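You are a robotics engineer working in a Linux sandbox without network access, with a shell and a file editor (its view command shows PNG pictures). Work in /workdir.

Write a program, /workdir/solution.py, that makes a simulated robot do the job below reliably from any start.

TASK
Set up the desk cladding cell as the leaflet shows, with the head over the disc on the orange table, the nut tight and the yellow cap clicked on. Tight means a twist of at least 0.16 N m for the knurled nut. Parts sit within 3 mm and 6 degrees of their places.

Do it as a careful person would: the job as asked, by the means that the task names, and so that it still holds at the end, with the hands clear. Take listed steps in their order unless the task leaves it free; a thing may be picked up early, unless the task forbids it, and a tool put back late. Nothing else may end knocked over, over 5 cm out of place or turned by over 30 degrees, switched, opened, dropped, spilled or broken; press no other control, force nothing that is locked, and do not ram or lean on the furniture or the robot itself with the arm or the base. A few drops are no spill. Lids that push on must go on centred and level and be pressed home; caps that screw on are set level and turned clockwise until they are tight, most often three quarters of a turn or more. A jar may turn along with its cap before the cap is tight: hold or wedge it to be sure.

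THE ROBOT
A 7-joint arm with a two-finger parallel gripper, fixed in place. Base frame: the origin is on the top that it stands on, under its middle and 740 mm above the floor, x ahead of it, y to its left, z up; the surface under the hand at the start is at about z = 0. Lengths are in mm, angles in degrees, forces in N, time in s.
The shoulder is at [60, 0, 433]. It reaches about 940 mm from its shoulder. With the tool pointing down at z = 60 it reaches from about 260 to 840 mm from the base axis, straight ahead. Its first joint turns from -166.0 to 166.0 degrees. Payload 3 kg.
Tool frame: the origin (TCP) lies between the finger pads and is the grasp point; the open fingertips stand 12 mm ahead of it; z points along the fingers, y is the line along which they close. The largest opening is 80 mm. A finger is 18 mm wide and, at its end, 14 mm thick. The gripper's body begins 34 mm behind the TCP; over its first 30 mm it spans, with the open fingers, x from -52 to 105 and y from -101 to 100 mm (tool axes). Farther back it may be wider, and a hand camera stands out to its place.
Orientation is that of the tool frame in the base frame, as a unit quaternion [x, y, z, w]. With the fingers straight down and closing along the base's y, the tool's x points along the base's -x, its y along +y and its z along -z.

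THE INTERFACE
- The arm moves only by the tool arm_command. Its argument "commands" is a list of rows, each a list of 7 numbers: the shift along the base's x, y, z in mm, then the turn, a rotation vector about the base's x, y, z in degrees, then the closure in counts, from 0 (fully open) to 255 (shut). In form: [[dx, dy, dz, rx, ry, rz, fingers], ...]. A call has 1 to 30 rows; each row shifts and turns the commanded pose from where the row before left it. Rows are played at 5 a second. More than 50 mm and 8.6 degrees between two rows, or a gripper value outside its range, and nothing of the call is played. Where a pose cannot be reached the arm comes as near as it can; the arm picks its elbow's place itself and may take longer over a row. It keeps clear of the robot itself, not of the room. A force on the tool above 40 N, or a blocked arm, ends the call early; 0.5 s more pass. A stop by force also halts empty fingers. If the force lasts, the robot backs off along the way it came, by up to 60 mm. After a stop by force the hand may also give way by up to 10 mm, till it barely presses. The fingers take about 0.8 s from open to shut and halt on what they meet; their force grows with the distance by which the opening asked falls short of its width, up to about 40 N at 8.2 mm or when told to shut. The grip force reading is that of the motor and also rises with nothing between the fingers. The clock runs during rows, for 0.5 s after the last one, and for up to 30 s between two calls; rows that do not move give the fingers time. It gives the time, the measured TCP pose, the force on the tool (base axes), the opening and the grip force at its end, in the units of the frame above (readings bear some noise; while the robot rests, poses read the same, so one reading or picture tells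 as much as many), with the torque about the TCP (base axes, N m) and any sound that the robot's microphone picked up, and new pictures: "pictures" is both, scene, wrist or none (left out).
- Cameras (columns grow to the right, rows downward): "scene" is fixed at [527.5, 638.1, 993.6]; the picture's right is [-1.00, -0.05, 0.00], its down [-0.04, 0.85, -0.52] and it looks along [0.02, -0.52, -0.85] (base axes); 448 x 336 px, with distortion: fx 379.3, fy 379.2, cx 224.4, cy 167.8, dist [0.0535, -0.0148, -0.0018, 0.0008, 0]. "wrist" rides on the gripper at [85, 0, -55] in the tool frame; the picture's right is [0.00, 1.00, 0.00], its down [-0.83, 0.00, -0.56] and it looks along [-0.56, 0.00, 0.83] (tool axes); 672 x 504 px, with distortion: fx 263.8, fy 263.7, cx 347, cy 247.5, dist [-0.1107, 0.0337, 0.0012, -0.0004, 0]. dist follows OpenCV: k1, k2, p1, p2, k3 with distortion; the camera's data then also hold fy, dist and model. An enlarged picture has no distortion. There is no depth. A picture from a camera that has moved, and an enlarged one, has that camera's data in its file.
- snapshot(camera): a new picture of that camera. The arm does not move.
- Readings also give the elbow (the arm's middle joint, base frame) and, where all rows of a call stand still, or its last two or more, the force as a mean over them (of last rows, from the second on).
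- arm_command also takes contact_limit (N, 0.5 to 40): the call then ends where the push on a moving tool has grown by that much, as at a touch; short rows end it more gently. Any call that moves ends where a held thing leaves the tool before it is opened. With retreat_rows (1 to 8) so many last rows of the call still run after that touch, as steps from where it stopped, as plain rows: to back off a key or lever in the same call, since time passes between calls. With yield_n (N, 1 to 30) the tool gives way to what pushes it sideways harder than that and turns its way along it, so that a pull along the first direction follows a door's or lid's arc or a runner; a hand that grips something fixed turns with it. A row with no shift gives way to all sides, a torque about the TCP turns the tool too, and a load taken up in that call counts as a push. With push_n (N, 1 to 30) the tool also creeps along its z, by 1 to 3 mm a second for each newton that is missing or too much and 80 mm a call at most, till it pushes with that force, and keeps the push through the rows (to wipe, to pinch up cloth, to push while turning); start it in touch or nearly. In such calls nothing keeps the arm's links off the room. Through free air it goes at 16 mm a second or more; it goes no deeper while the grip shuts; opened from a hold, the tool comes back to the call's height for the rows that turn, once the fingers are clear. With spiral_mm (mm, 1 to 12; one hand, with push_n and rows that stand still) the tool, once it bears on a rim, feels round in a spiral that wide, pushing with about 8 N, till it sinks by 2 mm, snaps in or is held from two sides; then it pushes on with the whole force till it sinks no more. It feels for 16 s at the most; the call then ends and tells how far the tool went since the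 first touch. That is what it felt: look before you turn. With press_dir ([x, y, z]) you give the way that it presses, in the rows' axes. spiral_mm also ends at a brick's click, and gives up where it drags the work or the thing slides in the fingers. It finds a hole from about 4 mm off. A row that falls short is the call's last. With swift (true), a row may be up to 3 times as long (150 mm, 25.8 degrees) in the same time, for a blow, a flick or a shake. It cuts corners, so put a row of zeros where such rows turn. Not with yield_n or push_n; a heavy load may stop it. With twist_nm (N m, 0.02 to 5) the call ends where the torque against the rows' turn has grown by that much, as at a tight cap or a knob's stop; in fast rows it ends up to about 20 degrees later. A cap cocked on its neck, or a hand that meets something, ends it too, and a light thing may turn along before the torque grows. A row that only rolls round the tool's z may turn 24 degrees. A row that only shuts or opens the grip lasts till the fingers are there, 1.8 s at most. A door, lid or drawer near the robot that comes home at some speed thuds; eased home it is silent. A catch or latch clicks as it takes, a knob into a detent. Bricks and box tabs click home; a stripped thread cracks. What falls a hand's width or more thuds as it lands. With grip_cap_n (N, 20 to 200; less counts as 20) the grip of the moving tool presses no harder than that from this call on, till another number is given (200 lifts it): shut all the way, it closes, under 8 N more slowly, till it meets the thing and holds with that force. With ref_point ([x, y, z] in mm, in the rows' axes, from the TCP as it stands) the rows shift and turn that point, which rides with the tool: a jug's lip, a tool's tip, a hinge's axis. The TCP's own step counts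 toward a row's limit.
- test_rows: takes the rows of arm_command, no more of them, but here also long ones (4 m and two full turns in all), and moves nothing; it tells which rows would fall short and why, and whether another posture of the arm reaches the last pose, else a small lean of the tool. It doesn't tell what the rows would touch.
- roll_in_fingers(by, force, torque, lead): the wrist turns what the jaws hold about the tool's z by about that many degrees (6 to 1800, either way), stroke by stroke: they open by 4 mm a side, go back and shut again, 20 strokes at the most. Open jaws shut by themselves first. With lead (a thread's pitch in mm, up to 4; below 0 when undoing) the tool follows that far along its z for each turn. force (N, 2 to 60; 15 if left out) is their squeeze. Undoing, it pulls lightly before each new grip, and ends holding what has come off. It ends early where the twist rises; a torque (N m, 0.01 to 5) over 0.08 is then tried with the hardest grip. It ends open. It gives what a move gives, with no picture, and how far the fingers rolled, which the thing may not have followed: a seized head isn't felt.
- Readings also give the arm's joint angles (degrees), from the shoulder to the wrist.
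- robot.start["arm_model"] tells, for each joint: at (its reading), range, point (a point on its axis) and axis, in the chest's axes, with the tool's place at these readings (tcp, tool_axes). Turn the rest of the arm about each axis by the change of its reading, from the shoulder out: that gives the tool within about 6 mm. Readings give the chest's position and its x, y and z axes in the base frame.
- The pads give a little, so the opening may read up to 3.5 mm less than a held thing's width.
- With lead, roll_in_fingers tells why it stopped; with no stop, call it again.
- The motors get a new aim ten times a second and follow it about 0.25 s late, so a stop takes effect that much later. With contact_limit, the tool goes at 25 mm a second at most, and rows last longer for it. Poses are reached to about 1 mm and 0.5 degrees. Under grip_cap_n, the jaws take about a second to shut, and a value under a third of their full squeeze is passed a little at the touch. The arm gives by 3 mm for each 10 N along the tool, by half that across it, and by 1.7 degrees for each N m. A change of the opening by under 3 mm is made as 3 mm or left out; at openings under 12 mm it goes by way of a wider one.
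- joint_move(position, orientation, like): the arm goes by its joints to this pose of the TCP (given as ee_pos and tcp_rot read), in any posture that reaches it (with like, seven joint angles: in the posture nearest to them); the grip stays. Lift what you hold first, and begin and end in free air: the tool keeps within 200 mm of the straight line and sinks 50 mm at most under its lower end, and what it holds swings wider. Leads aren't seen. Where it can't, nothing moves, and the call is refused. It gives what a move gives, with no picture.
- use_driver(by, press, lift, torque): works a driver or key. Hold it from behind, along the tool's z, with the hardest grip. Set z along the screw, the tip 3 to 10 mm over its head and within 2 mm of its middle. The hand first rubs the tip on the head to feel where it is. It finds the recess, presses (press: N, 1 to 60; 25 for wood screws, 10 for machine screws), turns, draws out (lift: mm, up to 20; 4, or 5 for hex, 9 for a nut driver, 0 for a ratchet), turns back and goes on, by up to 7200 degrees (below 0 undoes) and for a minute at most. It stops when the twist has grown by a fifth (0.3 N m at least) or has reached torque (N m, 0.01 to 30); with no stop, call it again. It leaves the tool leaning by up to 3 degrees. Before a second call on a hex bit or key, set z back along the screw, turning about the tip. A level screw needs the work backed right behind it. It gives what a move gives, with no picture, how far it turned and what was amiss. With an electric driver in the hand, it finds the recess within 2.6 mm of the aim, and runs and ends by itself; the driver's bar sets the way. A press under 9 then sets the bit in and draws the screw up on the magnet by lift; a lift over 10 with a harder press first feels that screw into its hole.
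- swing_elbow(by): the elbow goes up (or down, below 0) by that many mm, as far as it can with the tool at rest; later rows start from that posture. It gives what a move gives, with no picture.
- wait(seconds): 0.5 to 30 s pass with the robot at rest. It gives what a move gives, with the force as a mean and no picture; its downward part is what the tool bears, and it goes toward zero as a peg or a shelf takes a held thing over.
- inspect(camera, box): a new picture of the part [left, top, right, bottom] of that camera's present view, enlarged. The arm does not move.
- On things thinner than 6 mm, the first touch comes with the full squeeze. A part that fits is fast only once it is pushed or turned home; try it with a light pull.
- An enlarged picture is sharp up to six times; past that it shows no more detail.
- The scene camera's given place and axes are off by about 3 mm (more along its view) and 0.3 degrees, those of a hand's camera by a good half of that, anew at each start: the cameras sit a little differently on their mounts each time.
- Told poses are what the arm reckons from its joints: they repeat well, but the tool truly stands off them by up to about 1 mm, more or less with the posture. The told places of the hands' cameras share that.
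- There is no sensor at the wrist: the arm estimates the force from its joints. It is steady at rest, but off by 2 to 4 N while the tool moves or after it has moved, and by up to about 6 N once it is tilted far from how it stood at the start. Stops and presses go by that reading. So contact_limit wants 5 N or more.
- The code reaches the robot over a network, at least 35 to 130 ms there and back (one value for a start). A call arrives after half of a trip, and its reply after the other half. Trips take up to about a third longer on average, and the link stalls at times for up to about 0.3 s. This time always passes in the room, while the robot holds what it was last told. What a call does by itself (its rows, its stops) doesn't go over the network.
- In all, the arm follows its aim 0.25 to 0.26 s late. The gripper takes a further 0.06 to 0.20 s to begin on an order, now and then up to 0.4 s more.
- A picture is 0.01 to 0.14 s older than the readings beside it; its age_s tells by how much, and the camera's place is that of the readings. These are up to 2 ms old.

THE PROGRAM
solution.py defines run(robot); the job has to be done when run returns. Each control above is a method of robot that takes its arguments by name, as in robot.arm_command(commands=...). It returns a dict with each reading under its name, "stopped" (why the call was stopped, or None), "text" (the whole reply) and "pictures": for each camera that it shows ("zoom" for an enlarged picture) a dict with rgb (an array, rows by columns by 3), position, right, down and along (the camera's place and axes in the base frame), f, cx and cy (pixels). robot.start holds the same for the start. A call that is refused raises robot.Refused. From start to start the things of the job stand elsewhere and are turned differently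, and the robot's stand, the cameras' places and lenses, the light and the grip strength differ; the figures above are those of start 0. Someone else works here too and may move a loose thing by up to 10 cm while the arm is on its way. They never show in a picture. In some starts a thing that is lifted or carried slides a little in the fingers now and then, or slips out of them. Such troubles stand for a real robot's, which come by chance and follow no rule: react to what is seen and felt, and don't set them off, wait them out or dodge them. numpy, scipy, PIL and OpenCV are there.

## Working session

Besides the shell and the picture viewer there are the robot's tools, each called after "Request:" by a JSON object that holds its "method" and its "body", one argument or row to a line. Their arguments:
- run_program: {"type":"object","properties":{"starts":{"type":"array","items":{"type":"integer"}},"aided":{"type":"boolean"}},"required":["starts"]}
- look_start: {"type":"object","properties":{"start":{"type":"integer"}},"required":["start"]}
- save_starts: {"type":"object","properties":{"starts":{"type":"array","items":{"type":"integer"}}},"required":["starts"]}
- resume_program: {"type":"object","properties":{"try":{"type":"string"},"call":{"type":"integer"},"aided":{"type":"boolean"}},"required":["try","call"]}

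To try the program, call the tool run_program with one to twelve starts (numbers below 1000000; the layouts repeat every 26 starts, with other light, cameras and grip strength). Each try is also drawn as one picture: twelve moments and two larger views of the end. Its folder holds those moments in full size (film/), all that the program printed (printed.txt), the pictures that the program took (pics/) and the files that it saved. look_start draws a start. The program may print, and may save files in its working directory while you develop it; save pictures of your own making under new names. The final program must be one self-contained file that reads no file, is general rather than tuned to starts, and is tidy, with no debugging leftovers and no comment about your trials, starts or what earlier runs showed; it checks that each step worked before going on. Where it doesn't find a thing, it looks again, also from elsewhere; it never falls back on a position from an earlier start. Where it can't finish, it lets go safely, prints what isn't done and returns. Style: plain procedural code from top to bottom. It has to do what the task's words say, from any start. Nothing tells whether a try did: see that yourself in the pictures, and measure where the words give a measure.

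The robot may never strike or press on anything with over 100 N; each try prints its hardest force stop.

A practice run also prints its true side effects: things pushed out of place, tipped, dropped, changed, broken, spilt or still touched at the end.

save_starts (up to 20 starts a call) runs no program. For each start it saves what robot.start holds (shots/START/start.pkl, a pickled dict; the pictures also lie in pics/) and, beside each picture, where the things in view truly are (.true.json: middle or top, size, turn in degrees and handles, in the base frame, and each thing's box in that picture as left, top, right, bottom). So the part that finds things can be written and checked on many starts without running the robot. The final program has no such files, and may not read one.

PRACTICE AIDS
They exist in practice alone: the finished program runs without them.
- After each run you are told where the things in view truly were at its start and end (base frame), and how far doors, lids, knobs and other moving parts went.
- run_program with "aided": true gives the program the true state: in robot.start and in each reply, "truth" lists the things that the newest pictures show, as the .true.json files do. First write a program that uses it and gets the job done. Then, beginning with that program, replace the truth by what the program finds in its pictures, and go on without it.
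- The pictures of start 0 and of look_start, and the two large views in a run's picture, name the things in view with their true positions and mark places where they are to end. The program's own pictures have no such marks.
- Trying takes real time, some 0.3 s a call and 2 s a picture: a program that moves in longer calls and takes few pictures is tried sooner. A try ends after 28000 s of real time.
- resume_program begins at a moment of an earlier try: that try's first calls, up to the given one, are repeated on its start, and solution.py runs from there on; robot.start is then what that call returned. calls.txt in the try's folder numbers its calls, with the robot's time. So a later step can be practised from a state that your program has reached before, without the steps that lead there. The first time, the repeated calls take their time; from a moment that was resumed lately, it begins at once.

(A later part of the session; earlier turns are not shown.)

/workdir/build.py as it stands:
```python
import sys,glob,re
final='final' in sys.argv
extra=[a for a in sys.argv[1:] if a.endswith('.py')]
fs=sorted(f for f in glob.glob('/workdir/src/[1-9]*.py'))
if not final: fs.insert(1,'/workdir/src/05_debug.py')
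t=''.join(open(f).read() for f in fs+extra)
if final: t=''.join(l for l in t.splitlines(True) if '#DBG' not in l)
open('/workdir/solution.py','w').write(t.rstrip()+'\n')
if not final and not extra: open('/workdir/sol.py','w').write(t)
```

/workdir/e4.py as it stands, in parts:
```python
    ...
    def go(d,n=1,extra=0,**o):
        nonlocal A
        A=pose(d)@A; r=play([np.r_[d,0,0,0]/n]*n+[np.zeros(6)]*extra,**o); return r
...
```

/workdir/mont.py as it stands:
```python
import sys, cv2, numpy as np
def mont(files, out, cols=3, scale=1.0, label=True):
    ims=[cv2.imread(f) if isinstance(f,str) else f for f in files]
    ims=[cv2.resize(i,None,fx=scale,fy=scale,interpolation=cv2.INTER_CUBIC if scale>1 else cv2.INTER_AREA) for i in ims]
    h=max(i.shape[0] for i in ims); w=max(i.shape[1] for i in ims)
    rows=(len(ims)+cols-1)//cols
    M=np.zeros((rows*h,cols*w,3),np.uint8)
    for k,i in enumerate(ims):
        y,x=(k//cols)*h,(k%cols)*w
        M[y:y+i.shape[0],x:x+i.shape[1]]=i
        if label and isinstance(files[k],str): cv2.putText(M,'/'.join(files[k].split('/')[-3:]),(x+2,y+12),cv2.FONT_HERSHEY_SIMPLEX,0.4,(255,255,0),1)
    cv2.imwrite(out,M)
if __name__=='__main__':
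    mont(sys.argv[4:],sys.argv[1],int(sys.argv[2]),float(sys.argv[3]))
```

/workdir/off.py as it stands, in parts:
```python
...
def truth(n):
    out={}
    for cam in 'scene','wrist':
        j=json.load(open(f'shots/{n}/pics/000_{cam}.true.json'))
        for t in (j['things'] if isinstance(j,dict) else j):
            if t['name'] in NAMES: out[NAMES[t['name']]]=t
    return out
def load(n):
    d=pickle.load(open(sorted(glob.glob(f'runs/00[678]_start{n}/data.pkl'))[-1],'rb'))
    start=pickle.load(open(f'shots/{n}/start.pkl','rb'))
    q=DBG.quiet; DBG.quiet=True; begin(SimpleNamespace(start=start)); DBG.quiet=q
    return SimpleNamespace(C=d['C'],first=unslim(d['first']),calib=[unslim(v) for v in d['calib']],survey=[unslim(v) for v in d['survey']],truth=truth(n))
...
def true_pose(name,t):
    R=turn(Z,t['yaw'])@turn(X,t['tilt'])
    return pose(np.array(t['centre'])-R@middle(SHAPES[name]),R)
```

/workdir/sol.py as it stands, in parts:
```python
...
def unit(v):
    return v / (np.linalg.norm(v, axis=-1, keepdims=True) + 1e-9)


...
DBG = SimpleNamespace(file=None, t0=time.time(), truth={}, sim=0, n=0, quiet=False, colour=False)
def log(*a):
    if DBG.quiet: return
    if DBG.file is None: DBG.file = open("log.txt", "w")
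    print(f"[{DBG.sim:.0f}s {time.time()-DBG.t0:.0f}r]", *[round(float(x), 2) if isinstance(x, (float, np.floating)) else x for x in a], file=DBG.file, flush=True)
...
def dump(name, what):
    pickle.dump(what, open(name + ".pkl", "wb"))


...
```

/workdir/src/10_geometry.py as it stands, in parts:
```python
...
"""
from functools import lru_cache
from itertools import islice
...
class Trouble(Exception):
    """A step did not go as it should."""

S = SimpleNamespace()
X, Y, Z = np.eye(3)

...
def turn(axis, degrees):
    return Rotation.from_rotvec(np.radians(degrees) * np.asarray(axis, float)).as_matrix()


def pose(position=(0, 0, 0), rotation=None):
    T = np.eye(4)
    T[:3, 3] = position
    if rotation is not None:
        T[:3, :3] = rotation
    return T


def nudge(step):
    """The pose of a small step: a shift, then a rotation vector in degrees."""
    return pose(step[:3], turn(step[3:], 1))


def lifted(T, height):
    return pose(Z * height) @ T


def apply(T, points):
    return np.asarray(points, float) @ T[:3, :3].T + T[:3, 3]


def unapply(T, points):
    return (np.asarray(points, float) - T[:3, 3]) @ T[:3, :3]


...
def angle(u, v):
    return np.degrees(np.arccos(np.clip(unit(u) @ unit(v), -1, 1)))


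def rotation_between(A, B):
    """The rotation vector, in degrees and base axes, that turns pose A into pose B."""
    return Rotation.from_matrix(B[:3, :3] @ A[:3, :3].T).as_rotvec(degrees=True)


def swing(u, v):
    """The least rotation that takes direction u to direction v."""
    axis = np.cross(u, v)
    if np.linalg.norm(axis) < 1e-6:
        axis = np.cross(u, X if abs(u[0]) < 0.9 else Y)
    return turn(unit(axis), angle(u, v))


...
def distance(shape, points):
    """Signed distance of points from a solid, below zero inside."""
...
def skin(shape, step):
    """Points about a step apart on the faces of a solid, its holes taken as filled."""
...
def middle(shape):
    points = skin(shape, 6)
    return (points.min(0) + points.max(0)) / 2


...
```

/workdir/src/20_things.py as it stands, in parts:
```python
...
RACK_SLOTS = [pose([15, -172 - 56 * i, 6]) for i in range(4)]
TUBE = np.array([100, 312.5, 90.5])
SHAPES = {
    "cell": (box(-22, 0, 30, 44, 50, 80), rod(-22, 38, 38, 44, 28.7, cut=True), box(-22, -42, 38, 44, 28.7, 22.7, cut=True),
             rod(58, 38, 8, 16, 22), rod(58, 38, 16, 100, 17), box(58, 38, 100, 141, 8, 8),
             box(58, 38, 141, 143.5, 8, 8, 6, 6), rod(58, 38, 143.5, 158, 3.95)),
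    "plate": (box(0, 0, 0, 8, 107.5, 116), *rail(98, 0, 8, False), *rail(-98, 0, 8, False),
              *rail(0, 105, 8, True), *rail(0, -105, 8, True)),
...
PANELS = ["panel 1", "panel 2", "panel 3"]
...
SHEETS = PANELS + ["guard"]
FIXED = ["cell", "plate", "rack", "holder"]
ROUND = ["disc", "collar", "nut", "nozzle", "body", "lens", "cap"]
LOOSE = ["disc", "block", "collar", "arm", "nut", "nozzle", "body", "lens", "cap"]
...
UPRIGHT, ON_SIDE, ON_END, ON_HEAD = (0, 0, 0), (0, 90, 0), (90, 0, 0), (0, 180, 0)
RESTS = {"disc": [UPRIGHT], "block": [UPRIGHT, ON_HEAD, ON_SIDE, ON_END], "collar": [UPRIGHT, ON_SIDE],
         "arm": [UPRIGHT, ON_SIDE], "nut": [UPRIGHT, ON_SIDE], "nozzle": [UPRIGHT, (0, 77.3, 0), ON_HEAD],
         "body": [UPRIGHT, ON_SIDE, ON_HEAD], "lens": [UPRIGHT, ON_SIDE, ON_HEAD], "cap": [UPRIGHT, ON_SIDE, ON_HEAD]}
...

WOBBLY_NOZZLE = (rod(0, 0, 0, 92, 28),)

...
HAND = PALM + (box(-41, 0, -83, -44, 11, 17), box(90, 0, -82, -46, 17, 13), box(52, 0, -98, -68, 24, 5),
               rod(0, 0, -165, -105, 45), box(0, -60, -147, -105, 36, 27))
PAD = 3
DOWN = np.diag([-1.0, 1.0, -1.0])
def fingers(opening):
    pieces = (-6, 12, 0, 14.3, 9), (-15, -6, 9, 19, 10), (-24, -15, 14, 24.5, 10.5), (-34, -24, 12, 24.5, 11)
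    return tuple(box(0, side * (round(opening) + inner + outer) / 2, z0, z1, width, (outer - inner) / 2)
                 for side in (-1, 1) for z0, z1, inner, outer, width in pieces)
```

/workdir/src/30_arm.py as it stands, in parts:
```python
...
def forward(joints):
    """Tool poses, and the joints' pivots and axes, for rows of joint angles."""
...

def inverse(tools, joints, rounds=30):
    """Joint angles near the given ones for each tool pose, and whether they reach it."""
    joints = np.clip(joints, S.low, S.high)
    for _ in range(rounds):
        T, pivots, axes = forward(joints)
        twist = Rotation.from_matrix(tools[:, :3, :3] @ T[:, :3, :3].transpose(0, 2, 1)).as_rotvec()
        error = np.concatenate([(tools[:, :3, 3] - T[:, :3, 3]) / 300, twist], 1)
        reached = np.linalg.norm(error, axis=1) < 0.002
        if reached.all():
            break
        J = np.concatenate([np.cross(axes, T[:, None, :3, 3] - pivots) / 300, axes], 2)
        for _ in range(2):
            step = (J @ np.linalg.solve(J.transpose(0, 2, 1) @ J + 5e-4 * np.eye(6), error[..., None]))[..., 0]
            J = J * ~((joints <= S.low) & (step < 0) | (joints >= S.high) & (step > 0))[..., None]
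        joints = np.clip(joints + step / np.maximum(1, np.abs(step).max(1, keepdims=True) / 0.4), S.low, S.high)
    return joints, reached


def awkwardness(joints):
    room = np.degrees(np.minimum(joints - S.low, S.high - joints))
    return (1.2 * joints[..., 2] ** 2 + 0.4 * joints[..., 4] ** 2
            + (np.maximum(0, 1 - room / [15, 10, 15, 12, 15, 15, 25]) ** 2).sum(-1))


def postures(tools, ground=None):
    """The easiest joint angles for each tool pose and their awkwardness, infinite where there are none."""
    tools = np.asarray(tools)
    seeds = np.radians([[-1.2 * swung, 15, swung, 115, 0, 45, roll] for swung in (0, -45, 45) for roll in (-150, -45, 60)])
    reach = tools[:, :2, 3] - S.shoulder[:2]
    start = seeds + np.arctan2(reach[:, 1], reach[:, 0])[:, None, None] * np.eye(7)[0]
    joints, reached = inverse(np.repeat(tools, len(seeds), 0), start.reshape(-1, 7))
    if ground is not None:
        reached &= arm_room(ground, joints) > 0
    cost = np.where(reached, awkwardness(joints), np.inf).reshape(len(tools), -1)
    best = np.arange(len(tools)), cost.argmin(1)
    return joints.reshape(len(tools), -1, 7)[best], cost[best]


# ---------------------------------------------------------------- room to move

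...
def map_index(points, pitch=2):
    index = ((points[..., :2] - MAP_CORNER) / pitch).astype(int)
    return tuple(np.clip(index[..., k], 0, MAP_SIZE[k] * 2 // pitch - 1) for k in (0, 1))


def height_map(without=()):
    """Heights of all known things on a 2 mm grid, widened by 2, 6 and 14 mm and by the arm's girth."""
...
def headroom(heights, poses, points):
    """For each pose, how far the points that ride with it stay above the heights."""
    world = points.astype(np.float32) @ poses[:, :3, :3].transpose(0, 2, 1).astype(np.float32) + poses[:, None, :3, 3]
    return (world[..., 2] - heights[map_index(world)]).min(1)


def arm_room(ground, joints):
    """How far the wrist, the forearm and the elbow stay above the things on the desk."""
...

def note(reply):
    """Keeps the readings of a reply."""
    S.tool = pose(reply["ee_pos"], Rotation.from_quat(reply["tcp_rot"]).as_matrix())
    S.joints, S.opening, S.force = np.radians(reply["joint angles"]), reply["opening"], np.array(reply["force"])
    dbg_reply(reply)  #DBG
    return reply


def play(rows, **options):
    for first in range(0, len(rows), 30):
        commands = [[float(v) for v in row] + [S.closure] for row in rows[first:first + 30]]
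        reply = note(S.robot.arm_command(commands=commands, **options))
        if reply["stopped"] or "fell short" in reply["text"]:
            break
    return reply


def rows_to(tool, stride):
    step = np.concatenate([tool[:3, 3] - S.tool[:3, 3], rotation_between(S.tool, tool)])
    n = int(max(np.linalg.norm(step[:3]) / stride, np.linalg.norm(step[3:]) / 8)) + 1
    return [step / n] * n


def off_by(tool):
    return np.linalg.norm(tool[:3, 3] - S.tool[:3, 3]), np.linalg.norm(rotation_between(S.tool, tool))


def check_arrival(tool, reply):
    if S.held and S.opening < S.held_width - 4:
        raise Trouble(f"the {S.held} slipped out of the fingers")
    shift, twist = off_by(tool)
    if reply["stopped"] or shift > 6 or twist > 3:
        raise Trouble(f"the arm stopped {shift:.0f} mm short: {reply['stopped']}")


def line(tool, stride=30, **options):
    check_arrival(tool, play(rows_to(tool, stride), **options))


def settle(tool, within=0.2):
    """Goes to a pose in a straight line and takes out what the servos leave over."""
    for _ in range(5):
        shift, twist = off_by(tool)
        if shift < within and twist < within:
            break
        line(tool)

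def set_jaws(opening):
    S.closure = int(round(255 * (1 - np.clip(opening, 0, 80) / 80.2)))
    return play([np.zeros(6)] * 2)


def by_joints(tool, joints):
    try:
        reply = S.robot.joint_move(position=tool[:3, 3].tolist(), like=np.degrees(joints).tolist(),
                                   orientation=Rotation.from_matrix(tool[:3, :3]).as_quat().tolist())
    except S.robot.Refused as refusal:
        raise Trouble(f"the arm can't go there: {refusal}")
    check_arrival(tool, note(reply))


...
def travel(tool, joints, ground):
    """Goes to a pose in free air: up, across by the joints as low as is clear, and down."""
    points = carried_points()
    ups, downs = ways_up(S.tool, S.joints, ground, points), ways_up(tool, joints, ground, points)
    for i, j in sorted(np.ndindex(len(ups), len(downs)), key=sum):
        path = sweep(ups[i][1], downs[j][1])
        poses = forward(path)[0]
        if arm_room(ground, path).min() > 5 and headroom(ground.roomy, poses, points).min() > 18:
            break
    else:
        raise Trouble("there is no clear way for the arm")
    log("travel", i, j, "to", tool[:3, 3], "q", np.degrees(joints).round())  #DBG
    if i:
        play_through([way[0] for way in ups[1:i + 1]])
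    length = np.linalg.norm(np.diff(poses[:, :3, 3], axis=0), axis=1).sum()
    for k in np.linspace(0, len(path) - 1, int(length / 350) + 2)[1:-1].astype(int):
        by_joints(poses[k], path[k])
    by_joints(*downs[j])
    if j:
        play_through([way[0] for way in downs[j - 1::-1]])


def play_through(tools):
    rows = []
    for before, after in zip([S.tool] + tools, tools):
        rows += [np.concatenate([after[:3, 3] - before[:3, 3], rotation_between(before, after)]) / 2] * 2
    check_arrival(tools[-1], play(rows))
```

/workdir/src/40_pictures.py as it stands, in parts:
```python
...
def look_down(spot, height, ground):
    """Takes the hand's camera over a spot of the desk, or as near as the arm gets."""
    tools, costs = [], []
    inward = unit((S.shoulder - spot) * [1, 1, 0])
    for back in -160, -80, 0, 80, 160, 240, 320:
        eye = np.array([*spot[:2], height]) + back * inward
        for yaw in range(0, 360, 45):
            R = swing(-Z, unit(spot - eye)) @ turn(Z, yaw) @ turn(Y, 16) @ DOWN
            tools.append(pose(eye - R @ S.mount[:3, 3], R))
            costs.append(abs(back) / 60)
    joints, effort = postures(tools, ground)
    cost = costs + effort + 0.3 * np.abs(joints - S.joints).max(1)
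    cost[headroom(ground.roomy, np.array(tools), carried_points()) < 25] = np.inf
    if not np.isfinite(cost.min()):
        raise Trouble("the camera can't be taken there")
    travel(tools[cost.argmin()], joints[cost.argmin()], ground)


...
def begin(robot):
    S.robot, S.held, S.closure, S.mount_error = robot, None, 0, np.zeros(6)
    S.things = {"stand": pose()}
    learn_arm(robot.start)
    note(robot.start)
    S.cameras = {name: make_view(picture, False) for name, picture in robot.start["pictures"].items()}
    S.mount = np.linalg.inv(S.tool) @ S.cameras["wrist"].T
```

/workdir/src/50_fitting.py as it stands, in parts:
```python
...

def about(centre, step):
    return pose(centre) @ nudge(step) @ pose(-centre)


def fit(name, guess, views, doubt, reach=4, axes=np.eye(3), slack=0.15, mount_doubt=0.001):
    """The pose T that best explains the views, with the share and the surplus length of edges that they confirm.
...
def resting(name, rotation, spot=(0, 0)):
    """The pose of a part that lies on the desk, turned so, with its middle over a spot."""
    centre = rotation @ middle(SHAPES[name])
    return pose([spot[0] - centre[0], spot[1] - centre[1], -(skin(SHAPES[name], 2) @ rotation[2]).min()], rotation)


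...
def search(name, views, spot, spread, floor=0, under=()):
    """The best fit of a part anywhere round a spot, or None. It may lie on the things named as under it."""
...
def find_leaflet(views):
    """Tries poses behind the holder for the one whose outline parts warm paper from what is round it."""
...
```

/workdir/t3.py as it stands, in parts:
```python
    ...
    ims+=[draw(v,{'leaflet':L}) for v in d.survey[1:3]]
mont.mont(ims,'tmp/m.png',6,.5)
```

```bash
cd /workdir && python3 - <<'EOF'
p='src/30_arm.py'; t=open(p).read()
a=t.index('def inverse('); b=t.index('def awkwardness')
t=t[:a]+'''def inverse(tools, joints):
    """Joint angles near the given ones for each tool pose, and whether they reach it."""
    joints, left = np.clip(joints, S.low, S.high), np.arange(len(tools))
    for _ in range(25):
        T, pivots, axes = forward(joints[left])
        twist = Rotation.from_matrix(tools[left, :3, :3] @ T[:, :3, :3].transpose(0, 2, 1)).as_rotvec()
        error = np.concatenate([(tools[left, :3, 3] - T[:, :3, 3]) / 300, twist], 1)
        J = np.concatenate([np.cross(axes, T[:, None, :3, 3] - pivots) / 300, axes], 2)
        off = np.linalg.norm(error, axis=1) > 0.002
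        left, error, J = left[off], error[off], J[off]
        if not len(left):
            break
        for _ in range(2):
            step = (J @ np.linalg.solve(J.transpose(0, 2, 1) @ J + 5e-4 * np.eye(6), error[..., None]))[..., 0]
            J = J * ~((joints[left] <= S.low) & (step < 0) | (joints[left] >= S.high) & (step > 0))[..., None]
        joints[left] = np.clip(joints[left] + step / np.maximum(1, np.abs(step).max(1, keepdims=True) / 0.4), S.low, S.high)
    return joints, ~np.isin(np.arange(len(tools)), left)


'''+t[b:]
a=t.index('def postures('); b=t.index('# ---------------------------------------------------------------- room')
t=t[:a]+'''def postures(tools, ground, rise=0):
    """The easiest joint angles for each tool pose and their awkwardness, infinite where there are none.

    The tool must also be able to go straight up from there by the rise.
    """
    seeds = np.radians([[-1.2 * swung, 15, swung, 115, 0, 45, 0] for swung in (0, -45, 45)])
    tools = np.repeat(tools, len(seeds), 0)
    start, reach = np.tile(seeds, (len(tools) // len(seeds), 1)), tools[:, :2, 3] - S.shoulder[:2]
    start[:, 0] += np.arctan2(reach[:, 1], reach[:, 0])
    spin = forward(start)[0][:, :3, :3].transpose(0, 2, 1) @ tools[:, :3, :3]
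    roll, midway = np.arctan2(spin[:, 1, 0] - spin[:, 0, 1], spin[:, 0, 0] + spin[:, 1, 1]), (S.low[6] + S.high[6]) / 2
    start[:, 6] = (roll - midway + np.pi) % (2 * np.pi) + midway - np.pi
    joints, good = inverse(tools, start)
    good &= arm_room(ground, joints) > 0
    cost = np.full(len(tools), np.inf)
    if good.any():
        above, reached = inverse(lifted(tools[good], rise), joints[good])
        reached &= np.abs(above - joints[good]).max(1) < 0.7
        cost[good] = np.where(reached, np.maximum(awkwardness(joints[good]), awkwardness(above)), np.inf)
    best = len(seeds) * np.arange(len(tools) // len(seeds)) + cost.reshape(-1, len(seeds)).argmin(1)
    return joints[best], cost[best]


'''+t[b:]
a=t.index('def play(rows'); b=t.index('def set_jaws')
t=t[:a]+'''def play(rows, **options):
    """Plays rows, and keeps track of the pose that the arm is told to hold."""
    for first in range(0, len(rows), 30):
        batch = np.array(rows[first:first + 30], float)
        reply = note(S.robot.arm_command(commands=[[*row, S.closure] for row in batch.tolist()], **options))
        for row in batch:
            S.aim = about(S.aim[:3, 3], row) @ S.aim
        if reply["stopped"] or "push_n" in options or max(off_by(S.aim)) > 4:
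            S.aim = S.tool
            break
    return reply


def steps_between(first, last, stride):
    step = np.concatenate([last[:3, 3] - first[:3, 3], rotation_between(first, last)])
    n = int(max(np.linalg.norm(step[:3]) / stride, np.linalg.norm(step[3:]) / 6)) + 1
    return [step / n] * n


def off_by(tool):
    return np.linalg.norm(tool[:3, 3] - S.tool[:3, 3]), np.linalg.norm(rotation_between(S.tool, tool))


def check_arrival(tool, reply):
    if S.held and S.opening < S.held_width - 1.5:
        raise Trouble(f"the {S.held} slipped out of the fingers")
    if reply["stopped"] or max(off_by(tool)) > 4:
        raise Trouble(f"the arm stopped {off_by(tool)[0]:.0f} mm short: {reply['stopped']}")


def line(*tools, stride=25, **options):
    """Goes through the poses in straight lines."""
    rows = [row for first, last in zip((S.aim,) + tools, tools) for row in steps_between(first, last, stride)]
    check_arrival(tools[-1], play(rows, **options))


'''+t[b:]
t=t.replace("    check_arrival(tool, note(reply))","    note(reply)\n    S.aim = tool if max(off_by(tool)) < 2 else S.tool\n    check_arrival(tool, reply)")
t=t[:t.index('def play_through')].rstrip()+'\n'
t=t.replace("play_through([way[0] for way in ups[1:i + 1]])","line(*[way[0] for way in ups[1:i + 1]])").replace("play_through([way[0] for way in downs[j - 1::-1]])","line(*[way[0] for way in downs[j - 1::-1]])")
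open(p,'w').write(t)
p='src/50_fitting.py'; t=open(p).read()
s='''def about(centre, step):
    return pose(centre) @ nudge(step) @ pose(-centre)


'''
t=t.replace(s,''); open(p,'w').write(t)
p='src/10_geometry.py'; t=open(p).read()
t=t.replace("def lifted(",s+"def lifted("); open(p,'w').write(t)
p='src/40_pictures.py'; t=open(p).read()
t=t.replace("    note(robot.start)\n","    note(robot.start)\n    S.aim = S.tool\n").replace("postures(tools, ground)","postures(np.array(tools), ground)"); open(p,'w').write(t)
p='src/20_things.py'; t=open(p).read()
t=t.replace("WOBBLY_NOZZLE =",'''# Where the pads' middle may hold a part: x, y, z, the turn of the jaws from the part's y, their width, and a cost.
GRIPS = {
    "disc": [(0, 0, 17, 0, 55.6, 0), (0, 0, 20.5, 0, 55.6, 0.5)],
    "block": [(0, 0, z, spin, width, cost) for z, cost in ((18, 0), (21.5, 0.3), (12, 1)) for spin, width in ((90, 44), (0, 56))],
    "collar": [(0, 0, 19, 0, 34, 0), (0, 0, 14, 0, 34, 0), (0, 0, 22, 0, 34, 0.8)],
    "arm": [(0, y, z, spin, 44, abs(y - 10) / 25 + (z - 13) / 8) for y in (10, 28, -10, 46, -30) for z in (13, 16, 22) for spin in (90, 270)],
    "nut": [(0, 0, 11.5, 0, 27.7, 0), (0, 0, 15, 0, 27.7, 0.5), (0, 0, 7.5, 0, 27.7, 0.5)],
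    "nozzle": [(0, 0, 85, 0, 41.8, 0), (0, 0, 80, 0, 41.8, 0), (0, 0, 60, 0, 32, 0)],
    "body": [(0, 0, 36, 0, 43.8, 0), (0, 0, 28, 0, 43.8, 0.2), (0, 0, 44, 0, 43.8, 0.5)],
    "lens": [(0, 0, 27, 0, 36, 0), (0, 0, 23, 0, 36, 0.3), (0, 0, 33, 0, 36, 0.8)],
    "cap": [(0, 0, 11.5, 0, 19, 0), (0, 0, 15, 0, 19, 0.8), (0, 0, 7.5, 0, 19, 0.8)],
}
GRIPS.update({name: [(x, 0, SHAPES[name][0][4] - depth, 0, 4, abs(x) / 30 + (depth < 12) * 0.6)
                     for x in range(-70, 71, 10) for depth in (18, 8)] for name in SHEETS})

# Seats: the thing that takes a part, the part's pose on it, how far it goes in, and from how high it may be let go.
SEATS = {
    "disc": ("cell", pose([-22, 38, 38]), 6, 0), "block": ("cell", pose([-22, -42, 38], turn(Z, 90)), 6, 0),
    "collar": ("cell", pose([58, 38, 100]), 58, 12), "arm": ("cell", pose([18, 38, 122], turn(Z, -90)), 36, 0),
    "nut": ("cell", pose([58, 38, 144]), 14, 0), "nozzle": ("arm", pose([0, -40, -52]), 74, 9),
    "body": ("nozzle", pose([0, 0, 76]), 10, 0), "lens": ("body", pose([0, 0, 38]), 10, 0),
    "cap": ("lens", pose([0, 0, 35]), 9, 0),
    "panel 1": ("plate", pose([0, 105, 8]), 16, 0), "panel 2": ("plate", pose([98, 0, 8], turn(Z, 90)), 16, 0),
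    "panel 3": ("plate", pose([0, -105, 8]), 16, 0), "guard": ("plate", pose([-98, 0, 8], turn(Z, 90)), 16, 0),
}
SEATS = {name: Seat(*entry) for name, entry in SEATS.items()}
IN_TUBE = Seat("holder", pose(TUBE - 74 * Z), 74, 30)
IN_RACK = [Seat("rack", slot, 16, 0) for slot in RACK_SLOTS]

WOBBLY_NOZZLE =''')
t=t.replace("PAD = 3\n","PAD, JAW_ROOM = 3, 11\n")
open(p,'w').write(t)
p='src/10_geometry.py'; t=open(p).read()
t=t.replace("S = SimpleNamespace()\n",'Seat = namedtuple("Seat", "host at depth drop")\nS = SimpleNamespace()\n').replace("from functools","from collections import namedtuple\nfrom functools")
open(p,'w').write(t)
EOF
cat > src/60_planning.py <<'EOF'


# ---------------------------------------------------------------- choosing grasps

@lru_cache(None)
def grasps(name):
    """The tool poses in a part's frame that hold it, each with the jaws' width and a cost."""
    found, points = [], skin(SHAPES[name], 4)
    for x, y, z, spin, width, cost in GRIPS[name]:
        for lean in range(-170, 181, 10):
            tool = pose([x, y, z], turn(Z, spin) @ turn(Y, lean) @ DOWN) @ pose(-PAD * Z)
            if distance(HAND, unapply(tool, points)).min() > 4:
                found.append((tool, width, cost))
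    return [np.array(column) for column in zip(*found)]


def variants(name, T):
    """The poses of a part that look the same as this one."""
    spins = np.array([0] if name == "arm" else range(0, 360, 15) if name in ROUND else [0, 180])
    if name in ROUND and abs(T[2, 2]) < 0.98:
        spins = np.degrees(np.arctan2(T[2, 1], T[2, 0])) + np.array([0, 180])
    return np.array([T @ pose(rotation=turn(Z, spin)) for spin in spins])


def alike(name, T, near):
    """The variant of a part's pose that is turned most like another pose."""
    if name in ROUND:
        return pose(T[:3, 3], swing(near[:3, 2], T[:3, 2]) @ near[:3, :3])
    return min(variants(name, T), key=lambda other: np.linalg.norm(rotation_between(other, near)))


def seat_pose(seat):
    return S.things[seat.host] @ seat.at if seat.host else seat.at


def options_at(name, seat, ground):
    """For each grasp, the best way to stand at a seat with it: its cost, the part's pose, a drop, and joint angles."""
    holds, widths, _ = grasps(name)
    stands = variants(name, seat_pose(seat))
    if seat.depth == 0 and not (name in ROUND and abs(seat.at[2, 2]) > 0.98):
        centre = apply(seat.at, middle(SHAPES[name]))
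        stands = np.concatenate([about(centre, [0, 0, 0, 0, 0, yaw]) @ stands for yaw in range(0, 360, 30)])
    tools = stands[:, None] @ holds
    cost, drop, joints = np.full(tools.shape[:2], np.inf), np.zeros(tools.shape[:2]), np.zeros(tools.shape[:2] + (7,))
    downward = (tools[..., 2, 2] < -0.42) & (np.abs(tools[..., 2, 1]) < 0.15)
    if name == "nut" and seat is SEATS["nut"]:
        downward &= tools[..., 2, 2] < -0.995
    for width in set(widths):
        chosen = downward & (widths == width)
        jaws = np.concatenate([skin(fingers(width + room), 3) for room in (1, JAW_ROOM)])
        tight, wide = (np.minimum(headroom(heights, tools[chosen], jaws), headroom(heights, tools[chosen], skin(HAND, 7)) - 3)
                       for heights in (ground.tight, ground.wide))
        drop[chosen] = np.maximum(0, 1.4 - tight)
        cost[chosen] = np.where(drop[chosen] > seat.drop, np.inf, drop[chosen] / 10 + 1.2 * (wide < tight - 3) * (wide < 1))
    chosen = np.isfinite(cost)
    if chosen.any():
        joints[chosen], effort = postures(tools[chosen], ground, seat.depth + 30)
        cost[chosen] += effort + (np.arccos(np.clip(-tools[chosen][:, 2, 2], -1, 1)) / 0.6) ** 2
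    best = cost.argmin(0), np.arange(len(holds))
    return SimpleNamespace(seat=seat, cost=cost[best], stand=stands[best[0]], drop=drop[best], joints=joints[best])


def free_spot(ground):
    """A place on the desk with room round it, at an easy distance from the robot."""
    spots = apply(S.things["cell"], np.stack(np.meshgrid(range(-240, 121, 10), range(130, 561, 10), 0), -1).reshape(-1, 3))
    room = 2 * cv2.distanceTransform((ground.bare < 1).astype(np.uint8), cv2.DIST_L2, 5)[map_index(spots)]
    reach = np.linalg.norm(spots[:, :2] - S.shoulder[:2], axis=1)
    return spots[np.argmax(np.minimum(room, 125) - 0.35 * np.maximum(np.abs(reach - 520) - 50, 0))]


def stopovers(name, ground):
    """Seats at which a part can be put down, to be taken anew."""
    if name in SHEETS:
        return [seat for seat in IN_RACK if ground.tight[map_index(seat_pose(seat)[:3, 3])] < 40]
    spot = free_spot(ground)
    rests = [rest for rest in RESTS[name] if rest != ON_HEAD and (name, rest) != ("nozzle", UPRIGHT)]
    return [IN_TUBE] * (name == "nozzle") + [Seat(None, resting(name, turn(rest, 1), spot), 0, 0) for rest in rests]


def plan(name, seats, without=()):
    """The first move of the cheapest way to bring a part to one of the seats, or None."""
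    ground, here = height_map((name, *without)), S.things[name]
    above = height_map([other for other in S.things if other not in LOOSE or other in (name, *without, *S.seated)])
    points = apply(here, skin(SHAPES[name], 3))
    if name not in S.seated and (above.bare[map_index(points)] > points[:, 2].max() + 2).any():
        return None
    holds, widths, hold_costs = grasps(name)
    stops = [options_at(name, Seat(None, here, max(S.seated[name].depth, 30) if name in S.seated else 30, 0), ground)]
    stops += [options_at(name, seat, ground) for seat in seats]
    if min((stops[0].cost + stop.cost + hold_costs).min() for stop in stops[1:]) > REGRASP:
        stops += [options_at(name, seat, ground) for seat in stopovers(name, ground)]
    costs = np.array([stop.cost for stop in stops])
    moves = costs[:, None] + costs + hold_costs + REGRASP
    rest_of_way = np.array([np.inf] + [0] * len(seats) + [np.inf] * (len(stops) - len(seats) - 1))
    for _ in stops:
        rest_of_way[1:] = np.minimum(rest_of_way, (moves.min(2) + rest_of_way).min(1))[1:]
    total = moves[0] + rest_of_way[:, None]
    if not np.isfinite(total.min()):
        return None
    to, k = np.unravel_index(total.argmin(), total.shape)
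    ends = [SimpleNamespace(seat=stop.seat, stand=stop.stand[k], drop=stop.drop[k], joints=stop.joints[k]) for stop in (stops[0], stops[to])]
    log("plan", name, "to", ends[1].seat.host, "final" if to <= len(seats) else "stopover", "cost", total.min() - REGRASP, stops[0].cost[k], stops[to].cost[k], "grip", apply(holds[k], PAD * Z), "leans", [round(angle(-Z, (e.stand @ holds[k])[:3, 2])) for e in ends], "drop", ends[1].drop)  #DBG
    return SimpleNamespace(name=name, hold=holds[k], width=widths[k], source=ends[0], target=ends[1], ground=ground)
EOF
sed -i 's/^PAD, JAW_ROOM = 3, 11/PAD, JAW_ROOM = 3, 11\nREGRASP = 4/' src/20_things.py
python3 - <<'EOF'
p='/workdir/src/30_arm.py'; t=open(p).read()
t=t.replace("return (world[..., 2] - heights[map_index(world)]).min(1)","return (world[..., 2] - heights[map_index(world)]).min(1, initial=np.inf)")
open(p,'w').write(t)
p='/workdir/src/40_pictures.py'; t=open(p).read()
t=t.replace('S.things = {"stand": pose()}','S.things, S.seated = {"stand": pose()}, {}')
open(p,'w').write(t)
EOF
python3 build.py
cat > mkthings.py <<'EOF'
from off import *
import os
DBG.quiet=True
for n in range(20):
    if os.path.exists(f'tmp/things{n}.pkl'): continue
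    start=pickle.load(open(f'shots/{n}/start.pkl','rb')); begin(SimpleNamespace(start=start))
    tr=truth(n); g=tr['guard']; C=pose([*g['centre'][:2],0],turn(Z,g['yaw']))@pose([-15,172,0])
    for k in FIXED: S.things[k]=C
    for k,T in zip(['guard']+PANELS,RACK_SLOTS): S.things[k]=C@T
    v=S.cameras['scene']; r=fit('cell',C,[v],[20,20,.3,.3,.3,2],10); v.T=C@np.linalg.inv(r.T)@v.T
    S.things['leaflet']=find_leaflet([v])
    for k in LOOSE:
        if k in tr: S.things[k]=true_pose(k,tr[k])
        else: print(n,'missing',k)
    print(n,(np.linalg.inv(C)@S.things['leaflet'])[:3,3])
    pickle.dump(S.things,open(f'tmp/things{n}.pkl','wb'))
EOF
python3 mkthings.py
cat > t4.py <<'EOF'
from off import *
for n in [int(a) for a in sys.argv[1:]]:
    start=pickle.load(open(f'shots/{n}/start.pkl','rb')); DBG.quiet=True; begin(SimpleNamespace(start=start)); DBG.quiet=False
    S.things=pickle.load(open(f'tmp/things{n}.pkl','rb')); print('== start',n)
    for k,s in zip(['guard']+PANELS,IN_RACK): S.seated[k]=s
    def bring(name,seats):
        for _ in range(5):
            m=plan(name,seats)
            if m is None:
                print('   NO PLAN',name)
                for o in LOOSE:
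                    if o!=name and o not in S.seated and np.linalg.norm(S.things[o][:3,3]-S.things[name][:3,3])<170 and plan(name,seats,[o]):
                        print('   blocker',o); bring(o,stopovers(o,height_map([o]))[:1]); break
                else:
                    S.things[name]=seat_pose(seats[0]); S.seated[name]=seats[0]; return
                continue
            S.things[name]=m.target.stand; S.seated.pop(name,0)
            if m.target.seat.host: S.seated[name]=m.target.seat
            if any(m.target.seat is s for s in seats): return
    for name in LOOSE+PANELS[:2]:
        if name in S.things: bring(name,[SEATS[name]])
    bring('guard',[IN_RACK[1]])
    for name in 'panel 3','guard': bring(name,[SEATS[name]])
EOF
python3 t4.py 0 5 | cut -c1-170
```

```text
6 [225.61 285.32   0.36]
11 [238.11 244.62   0.5 ]
13 [221.91 246.35   0.45]
14 [224.16 276.29   0.31]
16 [219.7  318.74   0.33]
18 [169.08 233.82   0.03]
19 [225.84 286.98   0.45]
== start 0
[0s 1r] plan disc to cell final cost 0.0 0.0 0.0 grip [ 0.  0. 17.] leans [0, 0] drop 0.0
[0s 1r] plan block to cell final cost 0.3 0.09 0.21 grip [ 0.  0. 18.] leans [10, 10] drop 0.0
[0s 2r] plan collar to cell final cost 0.64 0.0 0.64 grip [ 0.  0. 19.] leans [0, 0] drop 6.4
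[0s 2r] plan arm to cell final cost 0.0 0.0 0.0 grip [ 0. 10. 13.] leans [0, 0] drop 0.0
[0s 3r] plan nut to cell final cost 0.0 0.0 0.0 grip [ 0.   0.  11.5] leans [0, 0] drop 0.0
[0s 4r] plan nozzle to arm final cost 0.87 0.34 0.53 grip [ 0.  0. 85.] leans [20, 20] drop 1.94
[0s 5r] plan body to nozzle final cost 0.0 0.0 0.0 grip [ 0.  0. 36.] leans [0, 0] drop 0.0
[0s 6r] plan lens to body final cost 0.0 0.0 0.0 grip [ 0.  0. 27.] leans [0, 0] drop 0.0
[0s 7r] plan cap to lens final cost 1.2 0.0 1.2 grip [ 0.   0.  11.5] leans [0, 0] drop 0.0
[0s 7r] plan panel 1 to plate final cost 2.65 0.09 0.23 grip [-70.   0. 107.] leans [10, 10] drop 0.0
[0s 8r] plan panel 2 to plate final cost 1.27 0.73 0.2 grip [-10.   0. 107.] leans [10, 10] drop 0.0
[0s 9r] plan guard to rack final cost 0.46 0.18 0.27 grip [ 0.  0. 34.] leans [10, 10] drop 0.0
[0s 10r] plan panel 3 to plate final cost 0.88 0.48 0.4 grip [  0.   0. 107.] leans [20, 20] drop 0.0
[0s 10r] plan guard to plate final cost 2.66 0.43 1.57 grip [20.  0. 34.] leans [0, 0] drop 0.0
== start 5
[0s 11r] plan disc to cell final cost 0.68 0.08 0.1 grip [ 0.   0.  20.5] leans [10, 10] drop 0.0
   NO PLAN block
[0s 11r] plan block to cell final cost 0.44 0.09 0.35 grip [ 0.  0. 18.] leans [10, 10] drop 0.0
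   blocker nozzle
[0s 13r] plan nozzle to holder final cost 6.3 1.56 4.74 grip [ 0.  0. 80.] leans [42, 60] drop 7.69
[0s 13r] plan block to cell final cost 0.44 0.09 0.35 grip [ 0.  0. 18.] leans [10, 10] drop 0.0
[0s 14r] plan collar to cell final cost 0.64 0.0 0.64 grip [ 0.  0. 19.] leans [0, 0] drop 6.4
[0s 14r] plan arm to cell final cost 0.0 0.0 0.0 grip [ 0. 10. 13.] leans [0, 0] drop 0.0
[0s 15r] plan nut to cell final cost 0.0 0.0 0.0 grip [ 0.   0.  11.5] leans [0, 0] drop 0.0
[0s 15r] plan nozzle to arm final cost 0.11 0.0 0.11 grip [ 0.  0. 85.] leans [0, 0] drop 0.0
[0s 17r] plan body to nozzle final cost 0.13 0.0 0.13 grip [ 0.  0. 36.] leans [0, 0] drop 0.0
[0s 18r] plan lens to body final cost 0.13 0.0 0.13 grip [ 0.  0. 27.] leans [0, 0] drop 0.0
[0s 19r] plan cap to lens final cost 1.33 0.0 1.33 grip [ 0.   0.  11.5] leans [0, 0] drop 0.0
[0s 19r] plan panel 1 to plate final cost 2.88 0.14 0.41 grip [ 70.   0. 107.] leans [10, 10] drop 0.0
[0s 20r] plan panel 2 to plate final cost 1.99 0.97 0.35 grip [ 20.   0. 107.] leans [10, 10] drop 0.0
[0s 21r] plan guard to rack final cost 0.88 0.44 0.44 grip [ 0.  0. 34.] leans [20, 20] drop 0.0
[0s 22r] plan panel 3 to plate final cost 1.15 0.61 0.54 grip [  0.   0. 107.] leans [20, 20] drop 0.0
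   NO PLAN guard
```

```bash
cd /workdir && python3 - <<'EOF'
p='src/20_things.py'; t=open(p).read()
t=t.replace("abs(x) / 30 + (depth < 12) * 0.6)","abs(x) / 25 + (18 - depth) / 25)").replace("for depth in (18, 8)]","for depth in (18, 9, 4)]")
t=t.replace('pose([-98, 0, 8], turn(Z, 90)), 16, 0)','pose([-98, 0, 8], turn(Z, 90)), 16, 9)')
open(p,'w').write(t)
p='src/60_planning.py'; t=open(p).read()
t=t.replace("        cost[chosen] += effort + (np.arccos(np.clip(-tools[chosen][:, 2, 2], -1, 1)) / 0.6) ** 2","        lean = np.arccos(np.clip(-tools[chosen][:, 2, 2], -1, 1))\n        cost[chosen] += effort + lean + 2 * lean ** 2")
open(p,'w').write(t)
EOF
python3 build.py; export OMP_NUM_THREADS=1 OPENBLAS_NUM_THREADS=1; (python3 t4.py 0 1 2 3 4 5 6 7 8 9 > tmp/a.txt &  python3 t4.py 10 11 12 13 14 15 16 17 18 19 > tmp/b.txt; wait); cat > flt.py <<'EOF'
import sys,re
for l in sys.stdin:
    l=re.sub(r'^\[.*?r\] ','',l.rstrip()); m=re.search(r'cost (\S+)',l)
    if m and float(m[1])<2.6 and 'stopover' not in l: continue
    print(re.sub(r'\s+',' ',l.replace('plan ','').replace(' final','').replace(' drop 0.0','')))
EOF
cat tmp/a.txt tmp/b.txt | python3 flt.py
```

```text
== start 0
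panel 1 to plate cost 2.8 0.64 0.0 grip [ 40. 0. 121.] leans [0, 0]
== start 1
panel 1 to plate cost 3.61 0.38 0.26 grip [-60. 0. 121.] leans [10, 10]
 NO PLAN guard
== start 2
guard to plate cost 3.36 0.04 1.56 grip [30. 0. 48.] leans [0, 0]
== start 3
 NO PLAN arm
lens to body cost 4.13 2.46 1.67 grip [ 0. 0. 27.] leans [40, 40]
panel 1 to plate cost 2.77 0.61 0.0 grip [ 40. 0. 121.] leans [0, 0]
== start 4
 NO PLAN nozzle
panel 1 to plate cost 2.93 0.77 0.0 grip [-40. 0. 121.] leans [0, 0]
== start 5
 NO PLAN block
 blocker nozzle
nozzle to holder cost 6.81 1.88 4.94 grip [ 0. 0. 80.] leans [42, 60] drop 7.69
panel 1 to plate cost 3.62 0.39 0.26 grip [ 60. 0. 121.] leans [10, 10]
 NO PLAN guard
== start 6
 NO PLAN nut
 blocker nozzle
== start 7
nut to None stopover cost 4.99 0.25 0.24 grip [ 0. 0. 15.] leans [10, 10]
panel 1 to plate cost 2.74 0.58 0.0 grip [ 40. 0. 121.] leans [0, 0]
panel 2 to plate cost 4.75 0.98 0.61 grip [-70. 0. 116.] leans [20, 20]
 NO PLAN panel 3
== start 8
 NO PLAN arm
 NO PLAN nut
 blocker nozzle
 NO PLAN nozzle
 NO PLAN nozzle
== start 9
panel 1 to plate cost 4.18 0.95 0.44 grip [ 70. 0. 107.] leans [10, 10]
panel 2 to plate cost 4.39 1.54 1.65 grip [-30. 0. 107.] leans [20, 20]
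panel 3 to plate cost 3.09 1.51 1.18 grip [-10. 0. 107.] leans [30, 30]
guard to plate cost 5.13 2.39 1.94 grip [20. 0. 34.] leans [0, 0]
== start 10
panel 1 to plate cost 2.74 0.58 0.0 grip [ 40. 0. 121.] leans [0, 0]
panel 2 to plate cost 5.26 1.3 0.61 grip [-70. 0. 121.] leans [20, 20]
 NO PLAN panel 3
== start 11
panel 1 to plate cost 3.08 0.92 0.0 grip [ 40. 0. 121.] leans [0, 0]
guard to plate cost 4.51 0.61 3.1 grip [20. 0. 34.] leans [0, 0]
== start 12
 NO PLAN arm
nut to None stopover cost 5.69 0.6 0.59 grip [ 0. 0. 15.] leans [20, 20]
panel 1 to plate cost 3.49 0.36 0.34 grip [ 70. 0. 107.] leans [10, 10]
panel 2 to plate cost 2.92 1.36 1.16 grip [-10. 0. 107.] leans [20, 20]
panel 3 to plate cost 2.69 1.58 0.71 grip [ 10. 0. 107.] leans [20, 20]
guard to plate cost 2.63 0.98 0.69 grip [10. 0. 48.] leans [10, 10]
== start 13
 NO PLAN block
 blocker nozzle
nut to None stopover cost 6.46 1.36 0.59 grip [ 0. 0. 15.] leans [20, 20]
 NO PLAN cap
panel 1 to plate cost 2.94 0.78 0.0 grip [ 40. 0. 121.] leans [0, 0]
== start 14
panel 1 to plate cost 3.07 0.91 0.0 grip [ 40. 0. 121.] leans [0, 0]
guard to plate cost 3.29 0.52 1.01 grip [30. 0. 48.] leans [0, 0]
== start 15
 NO PLAN nut
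 blocker body
panel 1 to plate cost 3.63 0.4 0.26 grip [-60. 0. 121.] leans [10, 10]
 NO PLAN guard
== start 16
panel 1 to plate cost 3.06 0.9 0.0 grip [-40. 0. 121.] leans [0, 0]
guard to plate cost 3.28 0.51 1.02 grip [30. 0. 48.] leans [0, 0]
== start 17
arm to cell cost 3.67 1.69 0.38 grip [ 0. -30. 13.] leans [10, 10]
cap to lens cost 4.09 1.5 1.79 grip [ 0. 0. 15.] leans [20, 20]
panel 1 to plate cost 2.93 0.77 0.0 grip [ 40. 0. 121.] leans [0, 0]
== start 18
nut to None stopover cost 4.97 0.24 0.24 grip [ 0. 0. 15.] leans [10, 10]
cap to lens cost 6.83 3.16 2.87 grip [ 0. 0. 15.] leans [40, 40]
panel 1 to plate cost 2.79 0.63 0.0 grip [-40. 0. 121.] leans [0, 0]
== start 19
cap to lens cost 3.17 0.24 2.14 grip [ 0. 0. 15.] leans [10, 10]
panel 1 to plate cost 3.46 0.9 0.0 grip [ 50. 0. 121.] leans [0, 0]
 NO PLAN guard
```

```bash
cd /workdir && cat > t5.py <<'EOF'
from off import *
import mont
ims=[]
for n,name in [(3,'arm'),(8,'arm'),(12,'arm'),(4,'nozzle'),(8,'nozzle'),(13,'cap'),(15,'nut'),(18,'cap')]:
    start=pickle.load(open(f'shots/{n}/start.pkl','rb')); DBG.quiet=True; begin(SimpleNamespace(start=start))
    S.things=pickle.load(open(f'tmp/things{n}.pkl','rb')); C=S.things['cell']; c=unapply(C,apply(S.things[name],middle(SHAPES[name])))
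    u,v=np.meshgrid(np.arange(-120,120,.5),np.arange(120,-120,-.5)); h=np.zeros(u.shape); col=np.zeros(u.shape+(3,),np.uint8)+255
    for k,T in S.things.items():
        P=unapply(C,apply(T,skin(SHAPES[k],.45 if k in LOOSE+['holder','plate','cell'] else 3))); P=P[np.argsort(P[:,2])]
        i=np.round((120-(P[:,1]-c[1]))*2).astype(int); j=np.round((P[:,0]-c[0]+120)*2).astype(int); ok=(i>=0)&(i<480)&(j>=0)&(j<480)
        i,j,z=i[ok],j[ok],P[ok,2]; up=z>=h[i,j]; i,j,z=i[up],j[up],z[up]; h[i,j]=z
        col[i,j]=cv2.applyColorMap(np.clip(z*2.5,0,255).astype(np.uint8)[:,None],cv2.COLORMAP_JET)[:,0] if len(z) else 0
    s=unit(unapply(C,S.shoulder)-c); cv2.arrowedLine(col,(240,240),(int(240+150*s[0]),int(240-150*s[1])),(0,0,0),1)
    cv2.putText(col,f'{n} {name} d={np.linalg.norm((apply(C,c)-S.shoulder)[:2]):.0f}',(5,15),0,.6,(0,0,0),1); col[:,0]=0; col[0]=0; ims.append(col)
    print(n,name,c.round(1),(np.linalg.inv(C)@S.things[name])[:3,:3].round(2).tolist())
mont.mont(ims,'tmp/m.png',4)
EOF
python3 t5.py
```

```text
3 arm [-139.7   27.4   10.6] [[1.0, 0.06, -0.01], [-0.06, 1.0, -0.0], [0.01, 0.0, 1.0]]
8 arm [ 38.9 243.7  10.8] [[1.0, -0.06, 0.0], [0.06, 1.0, 0.0], [-0.0, -0.0, 1.0]]
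12 arm [ 28.  305.9  10.6] [[1.0, -0.01, 0.0], [0.01, 1.0, 0.0], [-0.0, -0.0, 1.0]]
4 nozzle [ 48.  279.1  10.6] [[-0.13, -0.94, -0.33], [0.18, -0.35, 0.92], [-0.97, 0.06, 0.22]]
8 nozzle [133.   57.2  41.4] [[-0.66, -0.75, -0.0], [-0.75, 0.66, 0.0], [0.0, 0.0, -1.0]]
13 cap [ 93. 371.   8.] [[0.03, -1.0, 0.0], [1.0, 0.03, 0.0], [0.0, 0.0, 1.0]]
15 nut [164.6 355.4   7.5] [[1.0, -0.02, -0.0], [0.02, 1.0, 0.0], [0.0, -0.0, 1.0]]
18 cap [ 74. 377.   8.] [[0.45, -0.89, 0.0], [0.89, 0.45, 0.0], [0.0, 0.0, 1.0]]
```

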